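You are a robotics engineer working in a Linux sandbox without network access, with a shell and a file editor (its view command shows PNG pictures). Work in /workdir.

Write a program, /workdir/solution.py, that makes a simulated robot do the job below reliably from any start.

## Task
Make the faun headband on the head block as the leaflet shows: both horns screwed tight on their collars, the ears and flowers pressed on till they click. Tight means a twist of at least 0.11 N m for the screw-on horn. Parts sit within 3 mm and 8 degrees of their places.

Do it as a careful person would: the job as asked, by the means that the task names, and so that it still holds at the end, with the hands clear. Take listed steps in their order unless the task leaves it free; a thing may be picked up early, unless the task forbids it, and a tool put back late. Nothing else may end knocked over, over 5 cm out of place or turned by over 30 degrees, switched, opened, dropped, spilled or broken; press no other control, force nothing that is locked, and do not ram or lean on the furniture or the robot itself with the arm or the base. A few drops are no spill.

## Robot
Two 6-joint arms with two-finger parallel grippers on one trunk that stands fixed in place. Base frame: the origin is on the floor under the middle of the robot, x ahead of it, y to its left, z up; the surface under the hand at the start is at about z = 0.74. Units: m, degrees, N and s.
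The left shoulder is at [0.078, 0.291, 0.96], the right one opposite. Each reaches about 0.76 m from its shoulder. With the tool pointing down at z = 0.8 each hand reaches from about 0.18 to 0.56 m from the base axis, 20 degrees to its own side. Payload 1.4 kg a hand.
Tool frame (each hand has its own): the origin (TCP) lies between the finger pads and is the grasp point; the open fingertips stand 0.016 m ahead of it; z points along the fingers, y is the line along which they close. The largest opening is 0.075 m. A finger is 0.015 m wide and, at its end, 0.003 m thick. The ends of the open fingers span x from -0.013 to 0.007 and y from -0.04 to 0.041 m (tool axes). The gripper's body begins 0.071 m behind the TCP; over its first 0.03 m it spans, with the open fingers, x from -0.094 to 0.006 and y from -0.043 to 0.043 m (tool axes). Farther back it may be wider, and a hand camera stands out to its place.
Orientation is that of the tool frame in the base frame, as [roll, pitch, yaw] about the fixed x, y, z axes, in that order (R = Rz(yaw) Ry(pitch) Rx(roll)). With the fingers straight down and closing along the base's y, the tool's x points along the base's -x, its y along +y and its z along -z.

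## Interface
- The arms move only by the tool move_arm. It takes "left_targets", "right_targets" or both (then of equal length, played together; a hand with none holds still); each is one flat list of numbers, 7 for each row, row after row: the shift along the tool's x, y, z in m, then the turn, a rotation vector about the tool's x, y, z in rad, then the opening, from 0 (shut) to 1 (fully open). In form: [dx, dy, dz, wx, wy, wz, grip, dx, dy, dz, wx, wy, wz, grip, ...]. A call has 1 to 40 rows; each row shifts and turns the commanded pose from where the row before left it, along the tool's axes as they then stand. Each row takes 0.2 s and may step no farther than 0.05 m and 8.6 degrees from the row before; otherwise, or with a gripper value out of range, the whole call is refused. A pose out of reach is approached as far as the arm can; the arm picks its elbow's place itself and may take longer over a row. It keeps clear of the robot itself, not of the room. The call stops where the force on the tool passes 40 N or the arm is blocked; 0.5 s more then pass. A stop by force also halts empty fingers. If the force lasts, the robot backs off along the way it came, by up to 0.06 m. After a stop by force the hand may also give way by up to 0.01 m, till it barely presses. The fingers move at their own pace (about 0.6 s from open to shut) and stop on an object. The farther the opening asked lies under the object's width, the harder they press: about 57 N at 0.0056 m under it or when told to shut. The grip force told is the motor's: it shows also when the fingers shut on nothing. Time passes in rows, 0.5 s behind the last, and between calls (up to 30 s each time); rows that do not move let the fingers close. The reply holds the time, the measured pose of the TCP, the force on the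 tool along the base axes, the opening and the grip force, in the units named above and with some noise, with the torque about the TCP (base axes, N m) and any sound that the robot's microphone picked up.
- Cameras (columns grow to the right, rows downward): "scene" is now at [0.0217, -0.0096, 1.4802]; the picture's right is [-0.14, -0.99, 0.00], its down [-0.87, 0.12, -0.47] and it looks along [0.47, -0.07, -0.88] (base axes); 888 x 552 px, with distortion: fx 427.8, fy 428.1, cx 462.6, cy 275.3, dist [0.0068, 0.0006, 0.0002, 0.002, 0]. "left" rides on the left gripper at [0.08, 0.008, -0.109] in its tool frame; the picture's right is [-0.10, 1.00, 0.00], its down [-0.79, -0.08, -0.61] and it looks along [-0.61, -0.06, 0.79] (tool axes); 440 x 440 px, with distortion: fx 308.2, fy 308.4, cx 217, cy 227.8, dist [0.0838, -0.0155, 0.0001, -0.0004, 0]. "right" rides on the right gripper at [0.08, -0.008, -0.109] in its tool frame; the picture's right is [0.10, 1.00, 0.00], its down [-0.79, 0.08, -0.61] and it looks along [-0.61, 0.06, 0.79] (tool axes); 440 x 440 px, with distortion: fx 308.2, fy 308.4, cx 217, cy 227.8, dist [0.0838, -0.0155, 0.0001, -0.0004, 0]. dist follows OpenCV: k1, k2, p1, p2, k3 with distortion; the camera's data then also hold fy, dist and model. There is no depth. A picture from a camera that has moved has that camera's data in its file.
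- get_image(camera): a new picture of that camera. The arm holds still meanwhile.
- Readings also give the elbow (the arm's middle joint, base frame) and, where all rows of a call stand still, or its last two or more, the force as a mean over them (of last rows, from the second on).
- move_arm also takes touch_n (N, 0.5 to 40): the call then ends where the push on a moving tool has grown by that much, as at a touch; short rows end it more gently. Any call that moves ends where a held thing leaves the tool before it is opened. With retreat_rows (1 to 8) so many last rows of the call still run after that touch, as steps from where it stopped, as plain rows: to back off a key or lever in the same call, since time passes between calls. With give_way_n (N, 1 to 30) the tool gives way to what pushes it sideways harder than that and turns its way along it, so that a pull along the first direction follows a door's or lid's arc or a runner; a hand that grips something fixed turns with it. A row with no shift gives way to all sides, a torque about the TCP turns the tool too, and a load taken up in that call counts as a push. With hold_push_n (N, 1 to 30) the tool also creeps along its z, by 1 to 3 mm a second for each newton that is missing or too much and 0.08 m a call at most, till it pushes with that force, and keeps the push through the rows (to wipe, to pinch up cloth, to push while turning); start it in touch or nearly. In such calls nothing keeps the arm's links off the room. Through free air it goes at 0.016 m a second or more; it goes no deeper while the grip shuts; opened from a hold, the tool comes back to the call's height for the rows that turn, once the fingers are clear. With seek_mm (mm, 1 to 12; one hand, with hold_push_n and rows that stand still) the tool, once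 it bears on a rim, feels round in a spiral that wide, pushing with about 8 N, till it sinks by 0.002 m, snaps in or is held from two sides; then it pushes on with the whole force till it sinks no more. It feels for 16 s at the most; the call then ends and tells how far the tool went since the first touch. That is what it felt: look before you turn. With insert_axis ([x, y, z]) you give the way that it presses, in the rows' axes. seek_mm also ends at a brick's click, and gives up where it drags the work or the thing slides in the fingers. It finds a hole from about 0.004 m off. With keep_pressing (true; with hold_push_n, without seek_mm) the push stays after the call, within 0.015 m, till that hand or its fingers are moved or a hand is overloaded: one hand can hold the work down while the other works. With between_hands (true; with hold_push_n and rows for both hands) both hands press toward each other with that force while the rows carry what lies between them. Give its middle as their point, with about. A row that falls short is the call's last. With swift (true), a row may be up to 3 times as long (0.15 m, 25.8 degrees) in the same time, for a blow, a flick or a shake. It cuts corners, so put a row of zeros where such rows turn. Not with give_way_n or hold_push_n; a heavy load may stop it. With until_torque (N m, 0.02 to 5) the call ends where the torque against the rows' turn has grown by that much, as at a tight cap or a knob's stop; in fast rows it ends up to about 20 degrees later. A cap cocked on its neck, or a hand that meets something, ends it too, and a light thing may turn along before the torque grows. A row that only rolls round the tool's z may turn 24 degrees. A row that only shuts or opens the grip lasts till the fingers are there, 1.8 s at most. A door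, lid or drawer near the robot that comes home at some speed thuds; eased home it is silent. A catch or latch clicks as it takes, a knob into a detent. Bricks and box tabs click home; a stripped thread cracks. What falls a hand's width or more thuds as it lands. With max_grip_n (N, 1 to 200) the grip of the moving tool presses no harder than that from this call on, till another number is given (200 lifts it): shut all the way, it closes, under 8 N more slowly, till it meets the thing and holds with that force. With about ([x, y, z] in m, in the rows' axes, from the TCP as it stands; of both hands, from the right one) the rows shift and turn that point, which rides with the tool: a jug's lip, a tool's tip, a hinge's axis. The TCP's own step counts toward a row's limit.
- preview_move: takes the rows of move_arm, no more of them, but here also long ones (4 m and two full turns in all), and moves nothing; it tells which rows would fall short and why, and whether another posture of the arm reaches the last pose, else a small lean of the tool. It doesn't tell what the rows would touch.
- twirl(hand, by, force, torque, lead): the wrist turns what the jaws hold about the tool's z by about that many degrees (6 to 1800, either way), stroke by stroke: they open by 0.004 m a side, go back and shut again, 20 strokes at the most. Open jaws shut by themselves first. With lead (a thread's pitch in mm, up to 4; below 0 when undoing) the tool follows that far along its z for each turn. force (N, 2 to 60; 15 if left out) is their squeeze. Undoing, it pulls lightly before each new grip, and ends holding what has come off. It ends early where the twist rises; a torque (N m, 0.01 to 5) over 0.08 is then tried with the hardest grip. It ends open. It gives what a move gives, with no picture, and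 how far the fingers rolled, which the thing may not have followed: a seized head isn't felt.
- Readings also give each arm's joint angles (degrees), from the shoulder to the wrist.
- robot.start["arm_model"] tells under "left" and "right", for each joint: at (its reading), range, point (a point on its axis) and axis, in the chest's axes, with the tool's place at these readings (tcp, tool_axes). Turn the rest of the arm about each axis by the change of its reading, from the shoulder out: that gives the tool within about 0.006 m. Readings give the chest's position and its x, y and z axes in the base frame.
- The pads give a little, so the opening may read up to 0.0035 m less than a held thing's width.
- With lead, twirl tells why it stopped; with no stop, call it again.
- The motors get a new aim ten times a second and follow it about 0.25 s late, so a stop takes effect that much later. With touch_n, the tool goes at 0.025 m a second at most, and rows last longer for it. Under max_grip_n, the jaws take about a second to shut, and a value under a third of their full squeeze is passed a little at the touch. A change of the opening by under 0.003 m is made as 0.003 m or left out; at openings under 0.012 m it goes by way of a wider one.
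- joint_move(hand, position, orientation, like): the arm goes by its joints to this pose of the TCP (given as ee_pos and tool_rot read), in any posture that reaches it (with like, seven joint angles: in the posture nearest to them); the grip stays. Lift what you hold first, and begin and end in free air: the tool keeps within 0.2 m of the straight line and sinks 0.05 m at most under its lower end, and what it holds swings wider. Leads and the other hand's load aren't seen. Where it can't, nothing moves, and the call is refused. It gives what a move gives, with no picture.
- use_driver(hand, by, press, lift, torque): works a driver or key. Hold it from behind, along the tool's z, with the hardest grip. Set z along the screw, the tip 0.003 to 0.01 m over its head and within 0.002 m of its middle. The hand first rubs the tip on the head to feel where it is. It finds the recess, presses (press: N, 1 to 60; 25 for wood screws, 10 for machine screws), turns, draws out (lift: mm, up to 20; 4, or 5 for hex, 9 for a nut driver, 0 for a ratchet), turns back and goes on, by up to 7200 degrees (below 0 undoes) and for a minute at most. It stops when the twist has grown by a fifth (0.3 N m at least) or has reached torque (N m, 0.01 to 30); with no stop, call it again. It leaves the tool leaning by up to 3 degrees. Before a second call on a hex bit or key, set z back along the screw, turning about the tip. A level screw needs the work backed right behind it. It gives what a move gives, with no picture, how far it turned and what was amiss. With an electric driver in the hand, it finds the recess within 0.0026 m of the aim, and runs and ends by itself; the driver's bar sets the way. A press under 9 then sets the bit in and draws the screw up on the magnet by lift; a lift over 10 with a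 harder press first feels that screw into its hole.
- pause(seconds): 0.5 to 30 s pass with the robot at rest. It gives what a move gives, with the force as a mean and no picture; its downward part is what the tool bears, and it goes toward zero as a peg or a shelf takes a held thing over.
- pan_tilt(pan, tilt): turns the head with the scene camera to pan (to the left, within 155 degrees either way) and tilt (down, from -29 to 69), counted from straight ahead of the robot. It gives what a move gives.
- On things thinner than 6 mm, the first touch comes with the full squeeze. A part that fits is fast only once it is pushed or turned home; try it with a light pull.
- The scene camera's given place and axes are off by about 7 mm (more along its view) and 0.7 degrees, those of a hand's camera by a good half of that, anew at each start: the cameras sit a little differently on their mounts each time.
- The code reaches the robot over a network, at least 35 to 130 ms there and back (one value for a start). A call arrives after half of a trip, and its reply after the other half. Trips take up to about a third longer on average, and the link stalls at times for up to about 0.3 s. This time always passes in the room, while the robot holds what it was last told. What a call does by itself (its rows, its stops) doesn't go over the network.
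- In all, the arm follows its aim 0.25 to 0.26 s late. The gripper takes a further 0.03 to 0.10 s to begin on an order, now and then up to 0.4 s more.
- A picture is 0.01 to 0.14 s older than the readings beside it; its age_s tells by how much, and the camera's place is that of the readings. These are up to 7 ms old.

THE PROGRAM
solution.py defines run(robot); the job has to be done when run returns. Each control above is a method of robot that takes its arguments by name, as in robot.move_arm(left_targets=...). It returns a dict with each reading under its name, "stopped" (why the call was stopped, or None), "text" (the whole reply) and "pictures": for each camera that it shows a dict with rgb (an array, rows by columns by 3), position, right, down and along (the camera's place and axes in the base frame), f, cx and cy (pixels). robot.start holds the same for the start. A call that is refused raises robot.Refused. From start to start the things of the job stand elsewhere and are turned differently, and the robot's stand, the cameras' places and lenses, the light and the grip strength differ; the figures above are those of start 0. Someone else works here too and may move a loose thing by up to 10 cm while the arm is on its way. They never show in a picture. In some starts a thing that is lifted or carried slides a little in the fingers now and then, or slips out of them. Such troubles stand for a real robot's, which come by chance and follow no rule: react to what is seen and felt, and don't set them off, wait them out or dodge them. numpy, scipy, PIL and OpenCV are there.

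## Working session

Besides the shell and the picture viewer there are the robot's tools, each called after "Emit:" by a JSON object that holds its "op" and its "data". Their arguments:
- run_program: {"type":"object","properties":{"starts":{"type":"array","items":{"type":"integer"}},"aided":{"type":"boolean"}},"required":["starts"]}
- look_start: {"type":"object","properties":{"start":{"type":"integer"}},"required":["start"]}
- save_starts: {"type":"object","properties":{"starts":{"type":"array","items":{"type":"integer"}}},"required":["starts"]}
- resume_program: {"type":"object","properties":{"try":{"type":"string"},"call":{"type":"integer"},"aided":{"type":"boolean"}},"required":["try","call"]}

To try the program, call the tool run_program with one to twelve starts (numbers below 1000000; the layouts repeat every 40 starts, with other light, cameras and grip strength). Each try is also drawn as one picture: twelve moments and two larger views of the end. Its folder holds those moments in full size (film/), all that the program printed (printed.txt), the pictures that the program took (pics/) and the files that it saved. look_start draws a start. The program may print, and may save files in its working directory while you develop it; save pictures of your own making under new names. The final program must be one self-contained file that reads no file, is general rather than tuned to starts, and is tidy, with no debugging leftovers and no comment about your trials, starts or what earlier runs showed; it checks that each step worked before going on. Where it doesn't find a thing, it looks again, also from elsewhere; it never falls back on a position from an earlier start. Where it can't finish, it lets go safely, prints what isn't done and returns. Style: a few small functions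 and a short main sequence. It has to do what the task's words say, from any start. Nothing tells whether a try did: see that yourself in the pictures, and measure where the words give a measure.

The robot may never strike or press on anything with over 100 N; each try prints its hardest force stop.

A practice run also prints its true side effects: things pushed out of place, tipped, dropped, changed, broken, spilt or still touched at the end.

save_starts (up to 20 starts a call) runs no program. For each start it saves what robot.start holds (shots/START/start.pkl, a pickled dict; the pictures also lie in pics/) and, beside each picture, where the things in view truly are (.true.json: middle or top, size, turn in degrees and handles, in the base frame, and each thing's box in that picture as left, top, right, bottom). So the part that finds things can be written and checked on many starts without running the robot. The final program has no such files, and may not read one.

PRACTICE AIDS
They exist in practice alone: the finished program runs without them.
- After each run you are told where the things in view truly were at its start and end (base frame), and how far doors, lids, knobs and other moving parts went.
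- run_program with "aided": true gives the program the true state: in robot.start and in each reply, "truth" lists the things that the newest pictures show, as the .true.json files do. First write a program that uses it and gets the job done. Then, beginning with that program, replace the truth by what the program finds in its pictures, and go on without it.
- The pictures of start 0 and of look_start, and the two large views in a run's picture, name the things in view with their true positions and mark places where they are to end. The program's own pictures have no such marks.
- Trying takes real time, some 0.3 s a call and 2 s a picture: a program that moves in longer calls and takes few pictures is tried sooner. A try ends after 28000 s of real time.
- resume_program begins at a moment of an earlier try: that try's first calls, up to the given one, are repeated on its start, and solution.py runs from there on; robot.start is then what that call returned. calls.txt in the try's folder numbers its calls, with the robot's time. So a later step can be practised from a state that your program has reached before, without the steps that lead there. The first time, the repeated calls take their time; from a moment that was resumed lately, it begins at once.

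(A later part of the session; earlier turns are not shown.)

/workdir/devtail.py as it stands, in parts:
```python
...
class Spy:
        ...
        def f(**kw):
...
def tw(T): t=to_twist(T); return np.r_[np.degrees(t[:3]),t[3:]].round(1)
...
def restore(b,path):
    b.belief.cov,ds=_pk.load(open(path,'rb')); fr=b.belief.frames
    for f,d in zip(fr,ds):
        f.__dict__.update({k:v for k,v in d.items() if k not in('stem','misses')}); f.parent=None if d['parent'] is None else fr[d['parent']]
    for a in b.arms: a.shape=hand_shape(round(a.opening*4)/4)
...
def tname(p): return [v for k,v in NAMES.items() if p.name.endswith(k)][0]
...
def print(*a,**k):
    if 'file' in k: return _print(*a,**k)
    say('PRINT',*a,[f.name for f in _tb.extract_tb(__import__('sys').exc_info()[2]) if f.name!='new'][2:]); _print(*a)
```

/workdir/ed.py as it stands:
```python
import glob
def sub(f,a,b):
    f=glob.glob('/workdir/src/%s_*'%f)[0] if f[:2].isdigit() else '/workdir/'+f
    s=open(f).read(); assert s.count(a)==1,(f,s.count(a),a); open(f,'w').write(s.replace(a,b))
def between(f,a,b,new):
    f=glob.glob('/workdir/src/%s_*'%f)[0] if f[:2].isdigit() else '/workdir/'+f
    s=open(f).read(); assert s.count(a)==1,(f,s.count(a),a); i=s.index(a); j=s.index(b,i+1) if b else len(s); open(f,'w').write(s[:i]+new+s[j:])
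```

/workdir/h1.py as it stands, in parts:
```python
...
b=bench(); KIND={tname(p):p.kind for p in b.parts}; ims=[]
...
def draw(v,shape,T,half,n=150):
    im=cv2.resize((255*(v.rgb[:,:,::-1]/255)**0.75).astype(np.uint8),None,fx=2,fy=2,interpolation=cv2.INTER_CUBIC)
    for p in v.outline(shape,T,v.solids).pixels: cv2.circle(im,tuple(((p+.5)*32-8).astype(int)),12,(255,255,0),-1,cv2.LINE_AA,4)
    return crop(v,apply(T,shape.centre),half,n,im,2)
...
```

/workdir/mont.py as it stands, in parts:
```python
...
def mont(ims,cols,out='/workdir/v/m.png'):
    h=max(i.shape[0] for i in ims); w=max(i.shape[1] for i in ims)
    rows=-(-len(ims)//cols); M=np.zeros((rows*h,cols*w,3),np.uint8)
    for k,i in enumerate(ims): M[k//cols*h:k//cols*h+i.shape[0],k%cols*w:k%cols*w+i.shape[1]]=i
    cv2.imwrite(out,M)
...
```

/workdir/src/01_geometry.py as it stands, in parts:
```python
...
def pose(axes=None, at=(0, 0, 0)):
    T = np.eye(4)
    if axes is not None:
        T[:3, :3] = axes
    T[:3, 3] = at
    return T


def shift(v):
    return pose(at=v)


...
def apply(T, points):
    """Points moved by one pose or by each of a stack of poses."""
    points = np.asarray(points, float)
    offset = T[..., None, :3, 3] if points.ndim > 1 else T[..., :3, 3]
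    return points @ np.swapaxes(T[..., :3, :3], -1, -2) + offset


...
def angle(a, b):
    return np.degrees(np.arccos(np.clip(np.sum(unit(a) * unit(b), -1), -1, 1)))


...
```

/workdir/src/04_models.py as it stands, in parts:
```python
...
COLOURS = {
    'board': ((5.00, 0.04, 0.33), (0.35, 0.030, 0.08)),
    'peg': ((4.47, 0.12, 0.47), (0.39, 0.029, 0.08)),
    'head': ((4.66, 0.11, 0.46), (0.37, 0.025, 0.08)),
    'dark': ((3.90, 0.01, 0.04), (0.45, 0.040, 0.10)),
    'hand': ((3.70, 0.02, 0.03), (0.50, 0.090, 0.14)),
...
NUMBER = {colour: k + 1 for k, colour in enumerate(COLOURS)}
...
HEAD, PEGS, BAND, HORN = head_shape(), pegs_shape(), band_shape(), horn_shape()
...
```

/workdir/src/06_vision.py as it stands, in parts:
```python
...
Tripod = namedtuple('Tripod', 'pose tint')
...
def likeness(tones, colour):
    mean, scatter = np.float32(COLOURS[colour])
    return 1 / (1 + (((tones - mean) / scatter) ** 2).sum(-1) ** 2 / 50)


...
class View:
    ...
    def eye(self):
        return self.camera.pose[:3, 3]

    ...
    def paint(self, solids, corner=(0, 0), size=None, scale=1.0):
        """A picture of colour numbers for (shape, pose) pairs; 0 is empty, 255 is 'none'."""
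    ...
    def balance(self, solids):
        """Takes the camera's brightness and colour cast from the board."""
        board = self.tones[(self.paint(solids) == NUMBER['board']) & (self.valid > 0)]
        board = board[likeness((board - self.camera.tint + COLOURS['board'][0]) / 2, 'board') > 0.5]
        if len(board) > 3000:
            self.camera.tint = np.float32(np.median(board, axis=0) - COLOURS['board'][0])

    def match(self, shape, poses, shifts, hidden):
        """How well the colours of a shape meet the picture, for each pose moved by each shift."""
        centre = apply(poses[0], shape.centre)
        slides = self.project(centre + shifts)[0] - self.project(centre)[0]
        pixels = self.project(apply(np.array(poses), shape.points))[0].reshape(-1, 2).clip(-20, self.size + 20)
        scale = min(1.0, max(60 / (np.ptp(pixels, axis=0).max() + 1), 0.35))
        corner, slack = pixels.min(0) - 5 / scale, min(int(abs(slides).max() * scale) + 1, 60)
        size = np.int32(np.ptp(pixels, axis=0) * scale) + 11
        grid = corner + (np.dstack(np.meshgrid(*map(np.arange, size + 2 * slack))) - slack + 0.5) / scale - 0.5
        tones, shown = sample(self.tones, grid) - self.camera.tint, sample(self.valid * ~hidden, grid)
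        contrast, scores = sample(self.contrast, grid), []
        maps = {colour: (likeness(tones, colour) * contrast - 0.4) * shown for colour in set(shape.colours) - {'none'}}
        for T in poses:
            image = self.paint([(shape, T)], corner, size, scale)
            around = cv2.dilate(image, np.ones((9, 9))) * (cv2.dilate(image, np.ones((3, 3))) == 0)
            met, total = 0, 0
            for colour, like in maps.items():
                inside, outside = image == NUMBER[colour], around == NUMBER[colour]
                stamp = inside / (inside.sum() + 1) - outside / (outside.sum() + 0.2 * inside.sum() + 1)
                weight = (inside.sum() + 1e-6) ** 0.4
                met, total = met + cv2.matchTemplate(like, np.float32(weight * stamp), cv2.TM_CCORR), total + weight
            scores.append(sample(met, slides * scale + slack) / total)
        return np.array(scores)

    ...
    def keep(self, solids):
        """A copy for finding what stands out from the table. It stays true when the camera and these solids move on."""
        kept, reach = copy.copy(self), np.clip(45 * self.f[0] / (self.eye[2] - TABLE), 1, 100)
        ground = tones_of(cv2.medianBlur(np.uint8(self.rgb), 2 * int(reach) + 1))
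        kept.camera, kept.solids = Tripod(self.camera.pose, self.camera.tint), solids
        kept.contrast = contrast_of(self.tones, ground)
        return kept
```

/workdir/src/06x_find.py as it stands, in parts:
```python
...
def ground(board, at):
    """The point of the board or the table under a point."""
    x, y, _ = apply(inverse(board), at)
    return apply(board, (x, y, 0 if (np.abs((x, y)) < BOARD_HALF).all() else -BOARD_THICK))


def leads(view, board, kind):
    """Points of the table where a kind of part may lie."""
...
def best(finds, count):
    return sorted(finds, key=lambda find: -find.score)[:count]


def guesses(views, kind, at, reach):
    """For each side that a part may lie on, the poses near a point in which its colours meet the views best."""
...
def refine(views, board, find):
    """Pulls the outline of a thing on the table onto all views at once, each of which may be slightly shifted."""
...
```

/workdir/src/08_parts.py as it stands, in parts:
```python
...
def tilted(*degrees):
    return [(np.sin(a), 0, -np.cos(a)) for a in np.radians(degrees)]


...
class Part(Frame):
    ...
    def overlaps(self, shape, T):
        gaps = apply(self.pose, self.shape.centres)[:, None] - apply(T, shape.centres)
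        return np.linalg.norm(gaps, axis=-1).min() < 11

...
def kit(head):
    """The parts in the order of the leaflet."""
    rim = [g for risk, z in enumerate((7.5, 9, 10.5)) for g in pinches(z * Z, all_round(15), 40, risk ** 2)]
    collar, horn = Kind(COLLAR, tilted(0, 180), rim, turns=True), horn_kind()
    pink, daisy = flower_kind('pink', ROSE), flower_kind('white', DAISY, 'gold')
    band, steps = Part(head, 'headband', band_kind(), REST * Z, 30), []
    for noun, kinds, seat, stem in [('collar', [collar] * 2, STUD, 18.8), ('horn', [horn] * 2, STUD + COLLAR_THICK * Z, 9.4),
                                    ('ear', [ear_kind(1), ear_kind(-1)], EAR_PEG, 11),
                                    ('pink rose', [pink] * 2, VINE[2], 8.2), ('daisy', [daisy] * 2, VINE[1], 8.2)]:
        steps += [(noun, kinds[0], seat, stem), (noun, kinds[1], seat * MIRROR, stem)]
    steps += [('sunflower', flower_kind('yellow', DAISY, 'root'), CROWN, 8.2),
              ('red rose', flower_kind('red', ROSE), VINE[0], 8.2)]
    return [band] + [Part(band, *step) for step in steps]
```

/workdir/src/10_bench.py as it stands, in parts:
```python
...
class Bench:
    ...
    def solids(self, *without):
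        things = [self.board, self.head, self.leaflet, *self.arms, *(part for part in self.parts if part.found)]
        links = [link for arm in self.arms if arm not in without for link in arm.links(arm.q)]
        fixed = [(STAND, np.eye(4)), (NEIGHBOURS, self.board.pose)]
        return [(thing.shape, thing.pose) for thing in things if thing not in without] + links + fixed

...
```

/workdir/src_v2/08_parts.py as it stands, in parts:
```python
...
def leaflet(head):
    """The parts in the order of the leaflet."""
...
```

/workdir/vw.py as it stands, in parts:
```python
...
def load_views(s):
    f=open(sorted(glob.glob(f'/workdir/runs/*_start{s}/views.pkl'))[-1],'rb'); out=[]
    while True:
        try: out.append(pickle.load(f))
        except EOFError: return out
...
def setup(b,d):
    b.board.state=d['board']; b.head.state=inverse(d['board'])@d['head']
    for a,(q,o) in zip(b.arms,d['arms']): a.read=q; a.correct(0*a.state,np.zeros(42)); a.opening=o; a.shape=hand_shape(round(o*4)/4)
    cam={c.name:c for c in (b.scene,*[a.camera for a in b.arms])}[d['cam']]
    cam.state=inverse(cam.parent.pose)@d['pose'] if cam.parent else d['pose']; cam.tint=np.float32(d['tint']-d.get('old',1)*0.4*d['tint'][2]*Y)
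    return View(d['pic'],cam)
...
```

Emit:
{"op": "run_program", "data": {"starts": [12,13,14,15,16,17,18,19,20,21,22,23], "aided": true}}

```text
start 12: the program ran to its end; ended at 376 s after 114 calls; force stops 0; side effects: none; picture: runs/020_start12/film.png
truly, at the start (base frame, m): vine headband middle [0.46, 0.302, 0.815], turned 80.0 degrees; moss collar middle [0.569, -0.139, 0.752], turned -90.0 degrees; moss collar middle [0.413, -0.342, 0.754], turned 136.0 degrees; screw-on horn middle [0.562, 0.093, 0.762], turned 62.0 degrees; left faun ear middle [0.368, 0.423, 0.754], turned 118.0 degrees; screw-on horn middle [0.527, -0.262, 0.761], turned -19.0 degrees; right faun ear middle [0.433, -0.218, 0.754], turned 42.0 degrees; red rose middle [0.499, -0.341, 0.761], turned -4.0 degrees; white daisy middle [0.496, 0.156, 0.761], turned 80.0 degrees; white daisy middle [0.387, -0.107, 0.761], turned 38.0 degrees; pink rose middle [0.28, -0.134, 0.752], turned 49.0 degrees; pink rose middle [0.317, 0.113, 0.761], turned 16.0 degrees; yellow sunflower middle [0.309, -0.025, 0.761], turned 121.0 degrees; head block middle [0.43, 0.025, 0.824], turned -90.0 degrees; dial thermometer middle [0.538, -0.505, 0.801], turned -90.0 degrees; headband board middle [0.43, 0.025, 0.754], turned -90.0 degrees
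truly, at the end (base frame, m): white daisy middle [0.387, -0.107, 0.761], turned 38.0 degrees; pink rose middle [0.28, -0.134, 0.752], turned 49.0 degrees; yellow sunflower middle [0.309, -0.025, 0.761], turned 121.0 degrees; dial thermometer middle [0.538, -0.505, 0.801], turned -90.0 degrees; filling funnel middle [0.538, -0.6, 0.808], turned -90.0 degrees; brown pellet cup middle [0.535, -0.72, 0.779], turned -90.0 degrees

start 13: the program ran to its end; ended at 317 s after 107 calls; force stops 0; side effects: none; picture: runs/020_start13/film.png
truly, at the start (base frame, m): vine headband middle [0.503, 0.428, 0.815], turned 156.0 degrees; moss collar middle [0.563, -0.189, 0.754], turned 82.0 degrees; moss collar middle [0.415, -0.16, 0.754], turned -13.0 degrees; screw-on horn middle [0.291, 0.001, 0.752], turned -41.0 degrees; left faun ear middle [0.334, 0.215, 0.751], turned 95.0 degrees; screw-on horn middle [0.333, -0.34, 0.756], turned 69.0 degrees; right faun ear middle [0.548, -0.314, 0.754], turned -102.0 degrees; red rose middle [0.332, -0.19, 0.751], turned 83.0 degrees; white daisy middle [0.627, 0.319, 0.752], turned -15.0 degrees; white daisy middle [0.331, 0.112, 0.752], turned -121.0 degrees; pink rose middle [0.452, 0.305, 0.761], turned -107.0 degrees; pink rose middle [0.456, -0.304, 0.761], turned 121.0 degrees; yellow sunflower middle [0.353, 0.36, 0.761], turned 86.0 degrees; dial thermometer middle [0.588, -0.505, 0.801], turned -90.0 degrees; head block middle [0.48, 0.025, 0.824], turned -90.0 degrees; headband board middle [0.48, 0.025, 0.754], turned -90.0 degrees
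truly, at the end (base frame, m): vine headband middle [0.503, 0.428, 0.815], turned 156.0 degrees; moss collar middle [0.415, -0.16, 0.754], turned -13.0 degrees; screw-on horn middle [0.291, 0.001, 0.752], turned -41.0 degrees; left faun ear middle [0.334, 0.215, 0.751], turned 95.0 degrees; screw-on horn middle [0.333, -0.34, 0.756], turned 69.0 degrees; red rose middle [0.332, -0.19, 0.751], turned 83.0 degrees; white daisy middle [0.331, 0.112, 0.752], turned -121.0 degrees; yellow sunflower middle [0.353, 0.36, 0.761], turned 86.0 degrees; filling funnel middle [0.588, -0.6, 0.808], turned -90.0 degrees

start 14: the program ran to its end; ended at 324 s after 110 calls; force stops 0; side effects: none; picture: runs/020_start14/film.png
truly, at the start (base frame, m): vine headband middle [0.437, 0.221, 0.815], turned -176.0 degrees; moss collar middle [0.353, -0.308, 0.754], turned 131.0 degrees; moss collar middle [0.241, -0.245, 0.752], turned -93.0 degrees; screw-on horn middle [0.426, -0.251, 0.761], turned 164.0 degrees; left faun ear middle [0.271, 0.418, 0.75], turned 8.0 degrees; screw-on horn middle [0.357, -0.42, 0.761], turned 77.0 degrees; right faun ear middle [0.508, -0.346, 0.753], turned 15.0 degrees; red rose middle [0.432, -0.402, 0.761], turned -118.0 degrees; white daisy middle [0.252, 0.27, 0.761], turned -178.0 degrees; white daisy middle [0.285, -0.42, 0.761], turned 41.0 degrees; pink rose middle [0.232, 0.175, 0.751], turned 152.0 degrees; pink rose middle [0.338, -0.145, 0.761], turned 112.0 degrees; yellow sunflower middle [0.417, 0.113, 0.761], turned -54.0 degrees; head block middle [0.38, -0.025, 0.824], turned -90.0 degrees; headband board middle [0.38, -0.025, 0.754], turned -90.0 degrees; dial thermometer middle [0.488,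 -0.555, 0.801], turned -90.0 degrees
truly, at the end (base frame, m): vine headband middle [0.437, 0.221, 0.815], turned -176.0 degrees; screw-on horn middle [0.357, -0.42, 0.761], turned 77.0 degrees; pink rose middle [0.232, 0.175, 0.751], turned 152.0 degrees; yellow sunflower middle [0.417, 0.113, 0.761], turned -54.0 degrees; dial thermometer middle [0.488, -0.555, 0.801], turned -90.0 degrees

start 15: the program ran to its end; ended at 330 s after 108 calls; force stops 0; side effects: none; picture: runs/020_start15/film.png
truly, at the start (base frame, m): vine headband middle [0.461, 0.263, 0.815], turned 110.0 degrees; moss collar middle [0.257, -0.045, 0.754], turned 80.0 degrees; moss collar middle [0.367, -0.322, 0.754], turned 81.0 degrees; screw-on horn middle [0.497, -0.206, 0.761], turned -56.0 degrees; left faun ear middle [0.288, 0.163, 0.754], turned -8.0 degrees; screw-on horn middle [0.351, -0.558, 0.752], turned 52.0 degrees; right faun ear middle [0.409, -0.428, 0.754], turned 122.0 degrees; red rose middle [0.237, -0.1, 0.752], turned -135.0 degrees; white daisy middle [0.358, 0.296, 0.761], turned -105.0 degrees; white daisy middle [0.26, -0.168, 0.761], turned 86.0 degrees; pink rose middle [0.361, 0.143, 0.761], turned -13.0 degrees; pink rose middle [0.226, -0.395, 0.753], turned 92.0 degrees; yellow sunflower middle [0.229, 0.042, 0.754], turned -77.0 degrees; head block middle [0.38, -0.075, 0.824], turned -90.0 degrees; headband board middle [0.38, -0.075, 0.754], turned -90.0 degrees; headband leaflet middle [0.656, -0.12, 0.873], turned -90.0 degrees
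truly, at the end (base frame, m): moss collar middle [0.257, -0.045, 0.754], turned 80.0 degrees; screw-on horn middle [0.351, -0.558, 0.752], turned 52.0 degrees; right faun ear middle [0.409, -0.428, 0.754], turned 122.0 degrees; red rose middle [0.237, -0.1, 0.752], turned -135.0 degrees; white daisy middle [0.26, -0.168, 0.761], turned 86.0 degrees; pink rose middle [0.226, -0.395, 0.753], turned 92.0 degrees; dial thermometer middle [0.488, -0.605, 0.801], turned -90.0 degrees; filling funnel middle [0.488, -0.7, 0.808], turned -90.0 degrees

start 16: the program ran to its end; ended at 488 s after 148 calls; force stops 0; side effects: none; picture: runs/020_start16/film.png
truly, at the start (base frame, m): vine headband middle [0.451, 0.463, 0.811], turned -92.0 degrees; moss collar middle [0.452, 0.236, 0.754], turned -123.0 degrees; moss collar middle [0.285, -0.22, 0.751], turned 173.0 degrees; screw-on horn middle [0.572, -0.185, 0.758], turned -100.0 degrees; left faun ear middle [0.344, 0.504, 0.751], turned -130.0 degrees; screw-on horn middle [0.333, -0.151, 0.761], turned -173.0 degrees; right faun ear middle [0.323, -0.358, 0.748], turned 25.0 degrees; red rose middle [0.405, -0.326, 0.761], turned 125.0 degrees; white daisy middle [0.616, 0.231, 0.752], turned -34.0 degrees; white daisy middle [0.382, -0.253, 0.761], turned 60.0 degrees; pink rose middle [0.529, 0.344, 0.761], turned 92.0 degrees; pink rose middle [0.353, -0.09, 0.761], turned -59.0 degrees; yellow sunflower middle [0.541, 0.273, 0.761], turned 17.0 degrees; dial thermometer middle [0.538, -0.455, 0.801], turned -90.0 degrees; filling funnel middle [0.538, -0.55, 0.808], turned -90.0 degrees; brown pellet cup middle [0.535, -0.67, 0.779], turned -90.0 degrees
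truly, at the end (base frame, m): moss collar middle [0.452, 0.236, 0.754], turned -123.0 degrees; white daisy middle [0.616, 0.231, 0.752], turned -34.0 degrees; pink rose middle [0.529, 0.344, 0.761], turned 92.0 degrees; yellow sunflower middle [0.541, 0.273, 0.761], turned 17.0 degrees; filling funnel middle [0.538, -0.55, 0.808], turned -90.0 degrees; brown pellet cup middle [0.535, -0.67, 0.779], turned -90.0 degrees

start 17: the program ran to its end; ended at 321 s after 107 calls; force stops 0; side effects: none; picture: runs/020_start17/film.png
truly, at the start (base frame, m): vine headband middle [0.503, 0.376, 0.815], turned 93.0 degrees; moss collar middle [0.351, -0.108, 0.754], turned 85.0 degrees; moss collar middle [0.382, -0.177, 0.754], turned 135.0 degrees; screw-on horn middle [0.484, -0.081, 0.761], turned -4.0 degrees; left faun ear middle [0.384, 0.496, 0.752], turned -120.0 degrees; screw-on horn middle [0.409, -0.27, 0.761], turned 17.0 degrees; right faun ear middle [0.449, -0.189, 0.754], turned -43.0 degrees; red rose middle [0.495, -0.024, 0.761], turned -6.0 degrees; white daisy middle [0.261, 0.354, 0.761], turned -70.0 degrees; white daisy middle [0.527, -0.185, 0.752], turned 100.0 degrees; pink rose middle [0.356, 0.344, 0.761], turned 13.0 degrees; pink rose middle [0.23, -0.102, 0.751], turned -28.0 degrees; yellow sunflower middle [0.258, 0.045, 0.761], turned 100.0 degrees; head block middle [0.38, 0.075, 0.824], turned -90.0 degrees; dial thermometer middle [0.488, -0.455, 0.801], turned -90.0 degrees; headband board middle [0.38, 0.075, 0.754], turned -90.0 degrees
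truly, at the end (base frame, m): moss collar middle [0.351, -0.108, 0.754], turned 85.0 degrees; moss collar middle [0.382, -0.177, 0.754], turned 135.0 degrees; screw-on horn middle [0.484, -0.081, 0.761], turned -4.0 degrees; screw-on horn middle [0.409, -0.27, 0.761], turned 17.0 degrees; right faun ear middle [0.449, -0.189, 0.754], turned -43.0 degrees; white daisy middle [0.527, -0.185, 0.752], turned 100.0 degrees; pink rose middle [0.23, -0.102, 0.751], turned -28.0 degrees; yellow sunflower middle [0.258, 0.045, 0.761], turned 100.0 degrees; dial thermometer middle [0.488, -0.455, 0.801], turned -90.0 degrees; filling funnel middle [0.488, -0.55, 0.808], turned -90.0 degrees; brown pellet cup middle [0.485, -0.67, 0.779], turned -90.0 degrees

start 18: the program ran to its end; ended at 336 s after 109 calls; force stops 0; side effects: none; picture: runs/020_start18/film.png
truly, at the start (base frame, m): vine headband middle [0.431, 0.205, 0.811], turned -3.0 degrees; moss collar middle [0.402, 0.117, 0.754], turned -153.0 degrees; moss collar middle [0.541, -0.32, 0.754], turned 161.0 degrees; screw-on horn middle [0.577, -0.183, 0.761], turned 8.0 degrees; left faun ear middle [0.422, 0.379, 0.754], turned -113.0 degrees; screw-on horn middle [0.48, -0.352, 0.761], turned 115.0 degrees; right faun ear middle [0.501, -0.182, 0.756], turned -168.0 degrees; red rose middle [0.405, -0.197, 0.761], turned 163.0 degrees; white daisy middle [0.534, 0.296, 0.761], turned 177.0 degrees; white daisy middle [0.447, -0.27, 0.761], turned 12.0 degrees; pink rose middle [0.743, 0.268, 0.751], turned -112.0 degrees; pink rose middle [0.416, -0.069, 0.761], turned -162.0 degrees; yellow sunflower middle [0.522, 0.371, 0.761], turned 151.0 degrees; dial thermometer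 middle [0.638, -0.505, 0.801], turned -90.0 degrees; filling funnel middle [0.638, -0.6, 0.808], turned -90.0 degrees
truly, at the end (base frame, m): vine headband middle [0.431, 0.205, 0.811], turned -3.0 degrees; moss collar middle [0.402, 0.117, 0.754], turned -153.0 degrees; left faun ear middle [0.422, 0.379, 0.754], turned -113.0 degrees; red rose middle [0.405, -0.197, 0.761], turned 163.0 degrees; white daisy middle [0.534, 0.296, 0.761], turned 177.0 degrees; pink rose middle [0.416, -0.069, 0.761], turned -162.0 degrees; yellow sunflower middle [0.522, 0.371, 0.761], turned 151.0 degrees

start 19: the program ran to its end; ended at 378 s after 116 calls; force stops 0; side effects: none; picture: runs/020_start19/film.png
truly, at the start (base frame, m): vine headband middle [0.535, 0.28, 0.815], turned -90.0 degrees; moss collar middle [0.349, 0.038, 0.754], turned 70.0 degrees; moss collar middle [0.476, -0.277, 0.754], turned 39.0 degrees; screw-on horn middle [0.513, -0.1, 0.761], turned 78.0 degrees; screw-on horn middle [0.574, -0.301, 0.761], turned -168.0 degrees; right faun ear middle [0.436, -0.362, 0.754], turned 51.0 degrees; red rose middle [0.478, 0.136, 0.761], turned -177.0 degrees; white daisy middle [0.458, 0.282, 0.761], turned -19.0 degrees; white daisy middle [0.409, 0.18, 0.761], turned 71.0 degrees; pink rose middle [0.351, 0.463, 0.752], turned 48.0 degrees; pink rose middle [0.355, -0.037, 0.761], turned -98.0 degrees; yellow sunflower middle [0.56, 0.149, 0.761], turned 101.0 degrees; head block middle [0.48, 0.025, 0.824], turned -90.0 degrees; headband board middle [0.48, 0.025, 0.754], turned -90.0 degrees
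truly, at the end (base frame, m): vine headband middle [0.535, 0.28, 0.815], turned -90.0 degrees; left faun ear middle [0.625, 0.345, 0.75], turned 59.0 degrees; red rose middle [0.478, 0.136, 0.761], turned -177.0 degrees; white daisy middle [0.458, 0.282, 0.761], turned -19.0 degrees; white daisy middle [0.409, 0.18, 0.761], turned 71.0 degrees; yellow sunflower middle [0.56, 0.149, 0.761], turned 101.0 degrees; dial thermometer middle [0.588, -0.505, 0.801], turned -90.0 degrees; filling funnel middle [0.588, -0.6, 0.808], turned -90.0 degrees

start 20: the program ran to its end; ended at 367 s after 115 calls; force stops 0; side effects: none; picture: runs/020_start20/film.png
truly, at the start (base frame, m): vine headband middle [0.583, 0.292, 0.815], turned 101.0 degrees; moss collar middle [0.604, -0.009, 0.754], turned -40.0 degrees; moss collar middle [0.331, -0.129, 0.75], turned -22.0 degrees; screw-on horn middle [0.455, -0.371, 0.752], turned -113.0 degrees; left faun ear middle [0.492, 0.349, 0.754], turned -46.0 degrees; screw-on horn middle [0.604, -0.131, 0.761], turned -42.0 degrees; right faun ear middle [0.382, -0.331, 0.754], turned -167.0 degrees; white daisy middle [0.423, 0.354, 0.761], turned -63.0 degrees; pink rose middle [0.426, 0.249, 0.761], turned 171.0 degrees; pink rose middle [0.337, 0.103, 0.752], turned 162.0 degrees; yellow sunflower middle [0.383, 0.517, 0.752], turned -19.0 degrees; head block middle [0.48, 0.075, 0.824], turned -90.0 degrees; headband board middle [0.48, 0.075, 0.754], turned -90.0 degrees
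truly, at the end (base frame, m): yellow sunflower middle [0.383, 0.517, 0.752], turned -19.0 degrees; filling funnel middle [0.588, -0.55, 0.808], turned -90.0 degrees

start 21: the program ran to its end; ended at 339 s after 108 calls; force stops 0; side effects: none; picture: runs/020_start21/film.png
truly, at the start (base frame, m): vine headband middle [0.541, 0.221, 0.815], turned -103.0 degrees; moss collar middle [0.341, 0.054, 0.752], turned -88.0 degrees; moss collar middle [0.342, -0.23, 0.753], turned 121.0 degrees; screw-on horn middle [0.493, -0.377, 0.761], turned -180.0 degrees; left faun ear middle [0.449, 0.468, 0.745], turned -6.0 degrees; screw-on horn middle [0.46, -0.269, 0.761], turned -71.0 degrees; right faun ear middle [0.502, -0.318, 0.754], turned -174.0 degrees; red rose middle [0.42, 0.153, 0.761], turned -163.0 degrees; white daisy middle [0.488, 0.396, 0.761], turned -133.0 degrees; white daisy middle [0.363, 0.172, 0.761], turned 27.0 degrees; pink rose middle [0.458, 0.233, 0.761], turned 106.0 degrees; pink rose middle [0.368, -0.329, 0.761], turned -167.0 degrees; yellow sunflower middle [0.627, -0.017, 0.752], turned -97.0 degrees; head block middle [0.48, 0.025, 0.824], turned -90.0 degrees; headband board middle [0.48, 0.025, 0.754], turned -90.0 degrees
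truly, at the end (base frame, m): vine headband middle [0.541, 0.221, 0.815], turned -103.0 degrees; moss collar middle [0.341, 0.054, 0.752], turned -88.0 degrees; red rose middle [0.42, 0.153, 0.761], turned -163.0 degrees; white daisy middle [0.363, 0.172, 0.761], turned 27.0 degrees; pink rose middle [0.458, 0.233, 0.761], turned 106.0 degrees; dial thermometer middle [0.588, -0.505, 0.801], turned -90.0 degrees; filling funnel middle [0.588, -0.6, 0.808], turned -90.0 degrees

start 22: the program ran to its end; ended at 430 s after 132 calls; force stops 0; side effects: none; picture: runs/020_start22/film.png
truly, at the start (base frame, m): vine headband middle [0.543, 0.293, 0.815], turned -34.0 degrees; moss collar middle [0.412, -0.186, 0.754], turned -92.0 degrees; moss collar middle [0.668, -0.073, 0.753], turned -166.0 degrees; screw-on horn middle [0.463, -0.469, 0.754], turned -147.0 degrees; left faun ear middle [0.416, 0.409, 0.751], turned -157.0 degrees; screw-on horn middle [0.634, -0.269, 0.761], turned 91.0 degrees; right faun ear middle [0.421, -0.455, 0.751], turned 122.0 degrees; red rose middle [0.403, -0.055, 0.761], turned 163.0 degrees; white daisy middle [0.384, 0.1, 0.752], turned -59.0 degrees; white daisy middle [0.489, -0.342, 0.761], turned -179.0 degrees; pink rose middle [0.407, 0.308, 0.761], turned -64.0 degrees; pink rose middle [0.632, -0.151, 0.761], turned 146.0 degrees; yellow sunflower middle [0.642, 0.066, 0.761], turned -101.0 degrees; head block middle [0.53, -0.025, 0.824], turned -90.0 degrees; headband board middle [0.53, -0.025, 0.754], turned -90.0 degrees
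truly, at the end (base frame, m): moss collar middle [0.668, -0.073, 0.753], turned -166.0 degrees; screw-on horn middle [0.463, -0.469, 0.754], turned -147.0 degrees; right faun ear middle [0.421, -0.455, 0.751], turned 122.0 degrees; yellow sunflower middle [0.642, 0.066, 0.761], turned -101.0 degrees; dial thermometer middle [0.638, -0.555, 0.801], turned -90.0 degrees

start 23: the program ran to its end; ended at 370 s after 113 calls; force stops 0; side effects: none; picture: runs/020_start23/film.png
truly, at the start (base frame, m): vine headband middle [0.483, 0.431, 0.811], turned -164.0 degrees; moss collar middle [0.272, -0.045, 0.754], turned -2.0 degrees; moss collar middle [0.247, -0.19, 0.754], turned -117.0 degrees; screw-on horn middle [0.334, -0.157, 0.761], turned 84.0 degrees; left faun ear middle [0.358, 0.25, 0.754], turned -60.0 degrees; screw-on horn middle [0.21, 0.021, 0.752], turned -177.0 degrees; right faun ear middle [0.304, -0.337, 0.754], turned -127.0 degrees; red rose middle [0.419, -0.3, 0.761], turned 68.0 degrees; white daisy middle [0.359, 0.318, 0.761], turned -152.0 degrees; white daisy middle [0.494, 0.096, 0.761], turned -101.0 degrees; pink rose middle [0.532, 0.005, 0.753], turned -97.0 degrees; pink rose middle [0.545, -0.078, 0.753], turned -91.0 degrees; yellow sunflower middle [0.504, 0.327, 0.761], turned 43.0 degrees; dial thermometer middle [0.488, -0.455, 0.801], turned -90.0 degrees; head block middle [0.38, 0.075, 0.824], turned -90.0 degrees; filling funnel middle [0.488, -0.55, 0.808], turned -90.0 degrees
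truly, at the end (base frame, m): vine headband middle [0.483, 0.431, 0.811], turned -164.0 degrees; yellow sunflower middle [0.504, 0.327, 0.761], turned 43.0 degrees; dial thermometer middle [0.488, -0.455, 0.801], turned -90.0 degrees; filling funnel middle [0.488, -0.55, 0.808], turned -90.0 degrees; brown pellet cup middle [0.485, -0.67, 0.779], turned -90.0 degrees; cup rack middle [0.6, -0.52, 0.783], turned -90.0 degrees
```

```bash
cd /workdir && cat > c1.py <<'E'
from h1 import *
import re
for d in sorted(glob.glob(f'runs/{sys.argv[1]}_start*')):
    s=int(d.split('start')[1]); log=open(d+'/log.txt').read(); ck=sorted(glob.glob(d+'/ck*.pkl'),key=lambda f:int(f.split('ck')[-1][:-4]))[-1]; restore(b,ck); V=load_views(s)
    T={(t['name'],*t['centre']) for x in V for t in x['truth'] or [] if 'centre' in t}
    h=[t for t in T if t[0]=='head block'][0]; M=b.board.pose@shift(-1e3*np.r_[h[1:3],.749]); out=[]
    for p in b.parts:
        e=min([np.linalg.norm(apply(M,1e3*np.array(t[1:]))-p.centre) for t in T if t[0]==tname(p)],default=999)
        if not p.found: out.append('MISSING '+p.name)
        elif e>(26 if p.shape is HORN else 6): out.append(f'{p.name} e{e:.0f}')
    print(s,'L',tw(b.leaflet.state)[1:5],*out,'|',re.findall('TROUBLE (.*)',log),'Traceback' in log,sum(x['tag']=='search' for x in V))
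E
python c1.py 020
```

```text
12 L [ 26.8   2.  208.9 -43.5] | ['left daisy it is not where it was'] False 1
13 L [ 27.2  -9.1 205.6  48.4] | [] False 0
14 L [ 26.9  -5.3 205.9 -28.9] | [] False 0
15 L [ 27.3  -0.3 185.1 -44.6] | [] False 0
16 L [ 28.5   0.5 202.  -77.3] left ear e12 left pink rose e11 MISSING left daisy | ['left daisy it is not where it was', 'left daisy it is not where it was', 'left daisy it is nowhere to be seen'] False 17
17 L [ 27.   -2.1 206.8 -64.7] | [] False 0
18 L [ 26.5  -4.4 192.5 -63.2] | [] False 0
19 L [ 26.5  -9.3 214.5  14. ] | ['left ear it is not where it was', 'left pink rose it is not where it was'] False 2
20 L [ 28.7   3.3 192.5 -22.4] | ['right collar it is not where it was'] False 1
21 L [ 26.9  -2.9 207.9  83. ] | [] False 0
22 L [ 29.1   5.1 208.2  11.3] MISSING right collar | ['right collar it is nowhere to be seen', 'left ear it is not where it was'] False 10
23 L [ 27.3  -2.7 214.3  41.5] | [] False 2
```

```bash
cd /workdir && grep -E "adopt|TROUBLE" runs/020_start16/log.txt | cut -c1-330 | sed -n '1,4p;7,22p'; grep -E "adopt|TROUBLE" runs/020_start22/log.txt | cut -c1-200 | sed -n '5,16p'; grep -B3 "c3[0-9]\] *adopt" runs/020_start22/log.txt | grep pic | cut -c1-60
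```

```text
[  15.6 c8]  adopt [('headband', 458.0, 458.0, 810.0, 4)] missing ['left collar', 'right collar', 'left horn', 'right horn', 'left ear', 'right ear', 'left pink rose', 'right pink rose', 'left daisy', 'right daisy', 'sunflower', 'red rose'] top 0.71
[  15.6 c8]  adopt [('left collar', 460.0, 230.0, 754.0, 1), ('right collar', 288.0, -225.0, 754.0, 168), ('right horn', 575.0, -193.0, 758.0, 102), ('left horn', 335.0, -155.0, 765.0, 99), ('left ear', 354.0, 488.0, 756.0, 91), ('right ear', 325.0, -362.0, 748.0, 103), ('right pink rose', 356.0, -95.0, 762.0, 6), ('left pink ro
[ 139.4 c50]  adopt [('headband', 461.0, 459.0, 811.0, 4)] missing ['right daisy'] top 0.65
[ 152.5 c54]  adopt [('left collar', 463.0, 233.0, 754.0, 0)] missing ['right daisy'] top 0.95
[ 186.0 c67]  adopt [('left horn', 334.0, -153.0, 759.0, 103)] missing ['right daisy'] top 0.62
[ 202.2 c72]  adopt [('left ear', 359.0, 503.0, 751.0, 99)] missing ['right daisy'] top 0.86
[ 216.1 c77]  adopt [('right ear', 319.0, -361.0, 745.0, 106)] missing ['right daisy'] top 0.72
[ 226.6 c81]  adopt [('right pink rose', 355.0, -92.0, 759.0, 1)] missing ['right daisy'] top 0.85
[ 246.9 c86]  adopt [('left pink rose', 540.0, 338.0, 760.0, 1)] missing ['right daisy'] top 0.93
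[ 261.7 c91]  adopt [('left daisy', 380.0, -256.0, 758.0, 3)] missing ['right daisy'] top 0.79
[ 267.5 c93]  adopt [('headband', 460.0, 459.0, 810.0, 4)] missing ['left collar', 'right collar', 'right horn', 'left horn', 'left ear', 'right ear', 'right pink rose', 'left pink rose', 'left daisy', 'right daisy', 'sunflower', 'red rose'] top 0.71
[ 267.5 c93]  adopt [('right collar', 283.0, -222.0, 753.0, 9), ('left collar', 460.0, 231.0, 753.0, 1), ('right horn', 570.0, -193.0, 754.0, 102), ('left horn', 331.0, -152.0, 763.0, 99), ('left ear', 357.0, 494.0, 754.0, 90), ('right ear', 318.0, -359.0, 745.0, 104), ('right pink rose', 353.0, -93.0, 760.0, 6), ('left pink ros
[ 294.0 c95]  adopt [] missing ['right daisy'] top 0
[ 294.0 c95]  adopt [('left daisy', 619.0, 217.0, 753.0, 135)] missing [] top 0.21
[ 302.4 c99]  adopt [] missing ['left daisy'] top 0.28
[ 302.4 c99] TROUBLE left daisy it is not where it was
[ 309.2 c101]  adopt [('headband', 461.0, 461.0, 809.0, 3)] missing ['right collar', 'left collar', 'right horn', 'left horn', 'left ear', 'right ear', 'right pink rose', 'left pink rose', 'right daisy', 'left daisy', 'sunflower', 'red rose'] top 0.71
[ 309.2 c101]  adopt [('right collar', 283.0, -222.0, 753.0, 6), ('left collar', 460.0, 232.0, 753.0, 1), ('right horn', 570.0, -192.0, 754.0, 102), ('left horn', 330.0, -152.0, 763.0, 99), ('left ear', 357.0, 494.0, 754.0, 90), ('right ear', 318.0, -359.0, 745.0, 104), ('right pink rose', 352.0, -92.0, 760.0, 6), ('left pink ro
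[ 334.1 c103]  adopt [] missing ['left daisy'] top 0
[ 334.1 c103]  adopt [] missing ['left daisy'] top 0.15
[ 160.0 c57]  adopt [('headband', 540.0, 284.0, 815.0, 1)] missing ['left collar', 'right collar', 'right horn', 'left horn', 'left ear', 'right ear', 'left pink rose', 'right pink rose', 'right daisy
[ 160.0 c57]  adopt [('left collar', 405.0, -190.0, 754.0, 0), ('right horn', 453.0, -474.0, 755.0, 94), ('left horn', 622.0, -274.0, 760.0, 103), ('left ear', 406.0, -451.0, 758.0, 96), ('right ear',
[ 187.0 c59]  adopt [] missing ['right collar'] top 0
[ 187.0 c59]  adopt [] missing ['right collar'] top 0.2
[ 198.7 c62]  adopt [] missing ['right collar'] top 0
[ 198.7 c62]  adopt [] missing ['right collar'] top 0.51
[ 209.0 c65]  adopt [] missing ['right collar'] top 0
[ 209.0 c65]  adopt [] missing ['right collar'] top 0.54
[ 212.7 c67]  adopt [] missing ['right collar'] top 0
[ 212.7 c67]  adopt [] missing ['right collar'] top 0
[ 222.0 c70]  adopt [] missing ['right collar'] top 0
[ 222.0 c70]  adopt [] missing ['right collar'] top 0.0
```

```bash
cd /workdir && cat > c2.py <<'E'
from h1 import *
V=load_views(22); S=[d for d in V if d['tag']=='search' and d['cam']!='scene'][:3]
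V=load_views(16); S+=[d for d in V if isinstance(d['tag'],tuple) and d['tag'][1][0]>600][:2]+[d for d in V if d['tag']=='search' and d['cam']!='scene'][:1]
for d in S:
    v=setup(b,d); ims.append(np.ascontiguousarray((255*(v.rgb[::-1,::-1,::-1]/255)**.75).astype(np.uint8))); print(d['cam'],v.eye.round(),v.camera.tint)
mont(ims,3)
E
python c2.py
```

```text
right [ 553. -254.  946.] [-0.01  0.05 -0.05]
left [ 486.  120. 1053.] [ 0.18  0.03 -0.06]
right [ 485. -184. 1051.] [ 0.15  0.05 -0.06]
left [610. 227. 948.] [ 0.45 -0.13 -0.04]
left [536. 121. 902.] [0.23 0.01 0.01]
left [ 474.  114. 1052.] [ 0.31  0.   -0.01]
```

View /workdir/v/m.png

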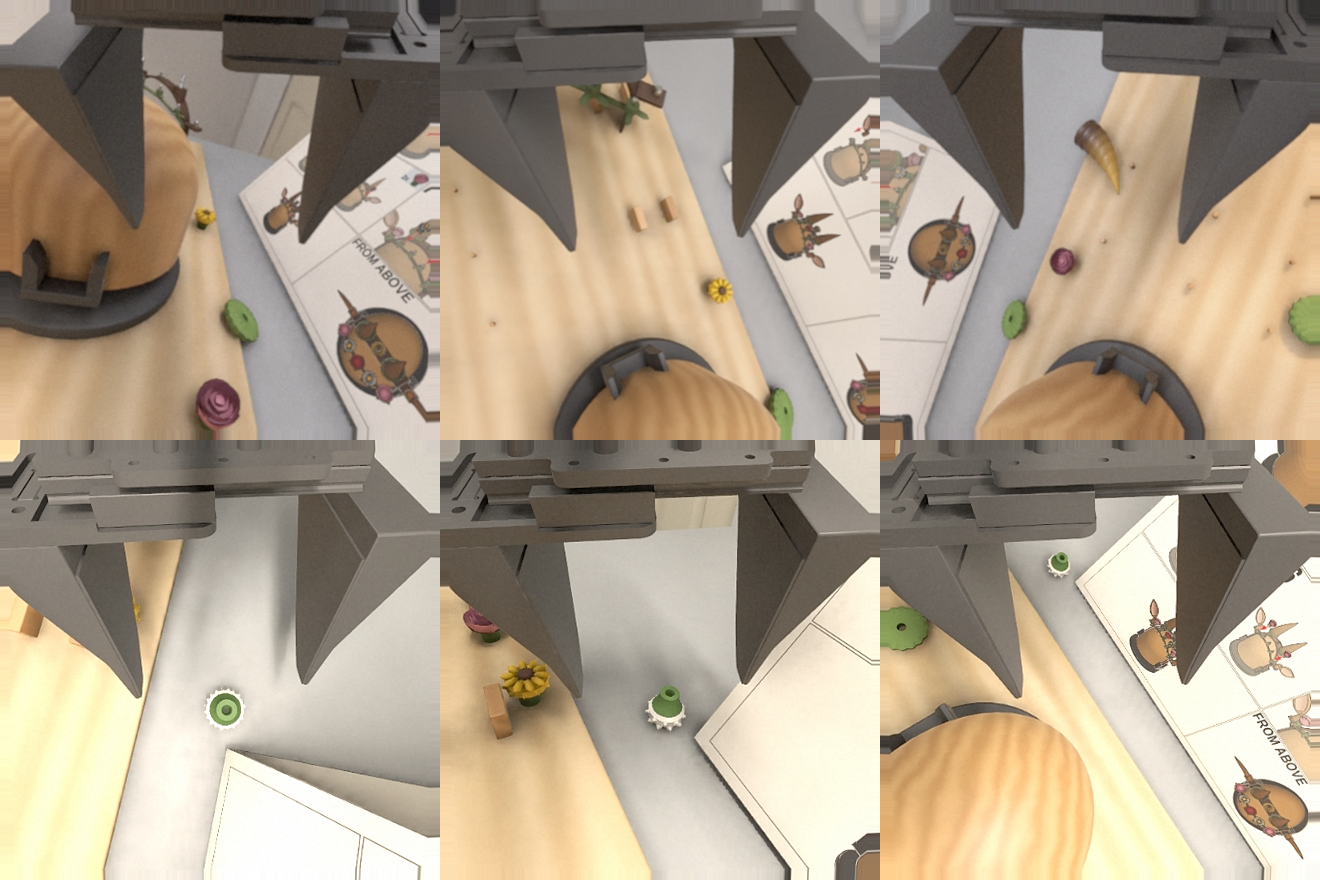

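```bash
cd /workdir && cat > e.py <<'E'
from ed import *
between('06','        board = self.tones[(self.paint','    def match(','''        board = (self.paint(solids) == NUMBER['board']) & (self.valid > 0)
        board &= likeness((self.tones - self.camera.tint + COLOURS['board'][0]) / 2, 'board') > 0.5
        for tones, usable in ((slice(1), board), (slice(1, 3), board & (self.rgb.max(-1) < 245))):
            if usable.sum() > 3000:
                self.camera.tint[tones] = (np.median(self.tones[usable], axis=0) - COLOURS['board'][0])[tones]

''')
sub('06',"Tripod(self.camera.pose, self.camera.tint)","Tripod(self.camera.pose, self.camera.tint.copy())")
sub('08',"tilted(0, 180), rim","tilted(0, 25, 155, 180), rim")
E
python e.py; cat > c3.py <<'E'
from h1 import *
def ck(s): restore(b,sorted(glob.glob(f'runs/020_start{s}/ck*.pkl'),key=lambda f:int(f.split('ck')[-1][:-4]))[-1]); return load_views(s)
V=ck(22); kind=KIND['moss collar']
for d in [d for d in V if d['tag']=='search' and d['cam']!='scene'][:3]:
    v=setup(b,d); v=v.keep(b.solids())
    for at in leads(v,b.board.pose,kind)[:3]:
        R=best([refine([v],b.board.pose,g) for g in best(guesses([v],kind,at,0.7*kind.shape.radius+5),2)],1); f=R[0]
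        print(at.round(),round(f.score,2),angle(f.pose[:3,2],Z).round(),[p.name for p in b.parts if p.found and p.overlaps(kind.shape,f.pose)]); ims+=[draw(v,kind.shape,f.pose,40)]
V=ck(16); views=[]
for d in [d for d in V if isinstance(d['tag'],tuple) and d['tag'][1][0]>600][:2]:
    v=setup(b,d); v.camera.tint[1:]=0.01,0; v.balance(b.solids()); print(v.camera.tint); views.append(v.keep(b.solids()))
for n in('white daisy','yellow sunflower'):
    kind=KIND[n]; G=best(guesses(views,kind,ground(b.board.pose,d['tag'][1]),18),5); f=best([refine(views,b.board.pose,g) for g in G],1)[0]; print(n,G[0].score,f.score,angle(f.pose[:3,2],Z)); ims+=[draw(v,kind.shape,f.pose,25) for v in views]
mont(ims,7)
E
python c3.py; grep "c57\]  adopt" runs/020_start22/log.txt | tail -1
```

```text
[656. -88. 748.] 0.87 151.0 []
[659. -68. 739.] 0.61 152.0 []
[652. -94. 748.] 0.59 155.0 []
[657. -88. 748.] 0.72 152.0 []
[0.44 0.02 0.01]
[0.2  0.02 0.03]
white daisy 0.26847316002125654 0.19361977854405746 141.40112363694988
yellow sunflower 0.24188232460289627 0.24698731033757218 172.56784320304786
[ 160.0 c57]  adopt [('left collar', 405.0, -190.0, 754.0, 0), ('right horn', 453.0, -474.0, 755.0, 94), ('left horn', 622.0, -274.0, 760.0, 103), ('left ear', 406.0, -451.0, 758.0, 96), ('right ear', 408.0, -455.0, 754.0, 90), ('left pink rose', 404.0, 304.0, 761.0, 5), ('right pink rose', 635.0, -157.0, 759.0, 73), ('right daisy', 480.0, -347.0, 760.0, 2), ('left daisy', 379.0, 97.0, 752.0, 2), ('sunflower', 650.0, -86.0, 763.0, 136), ('red rose', 395.0, -58.0, 762.0, 12)] missing ['right collar'] top 0.93
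```

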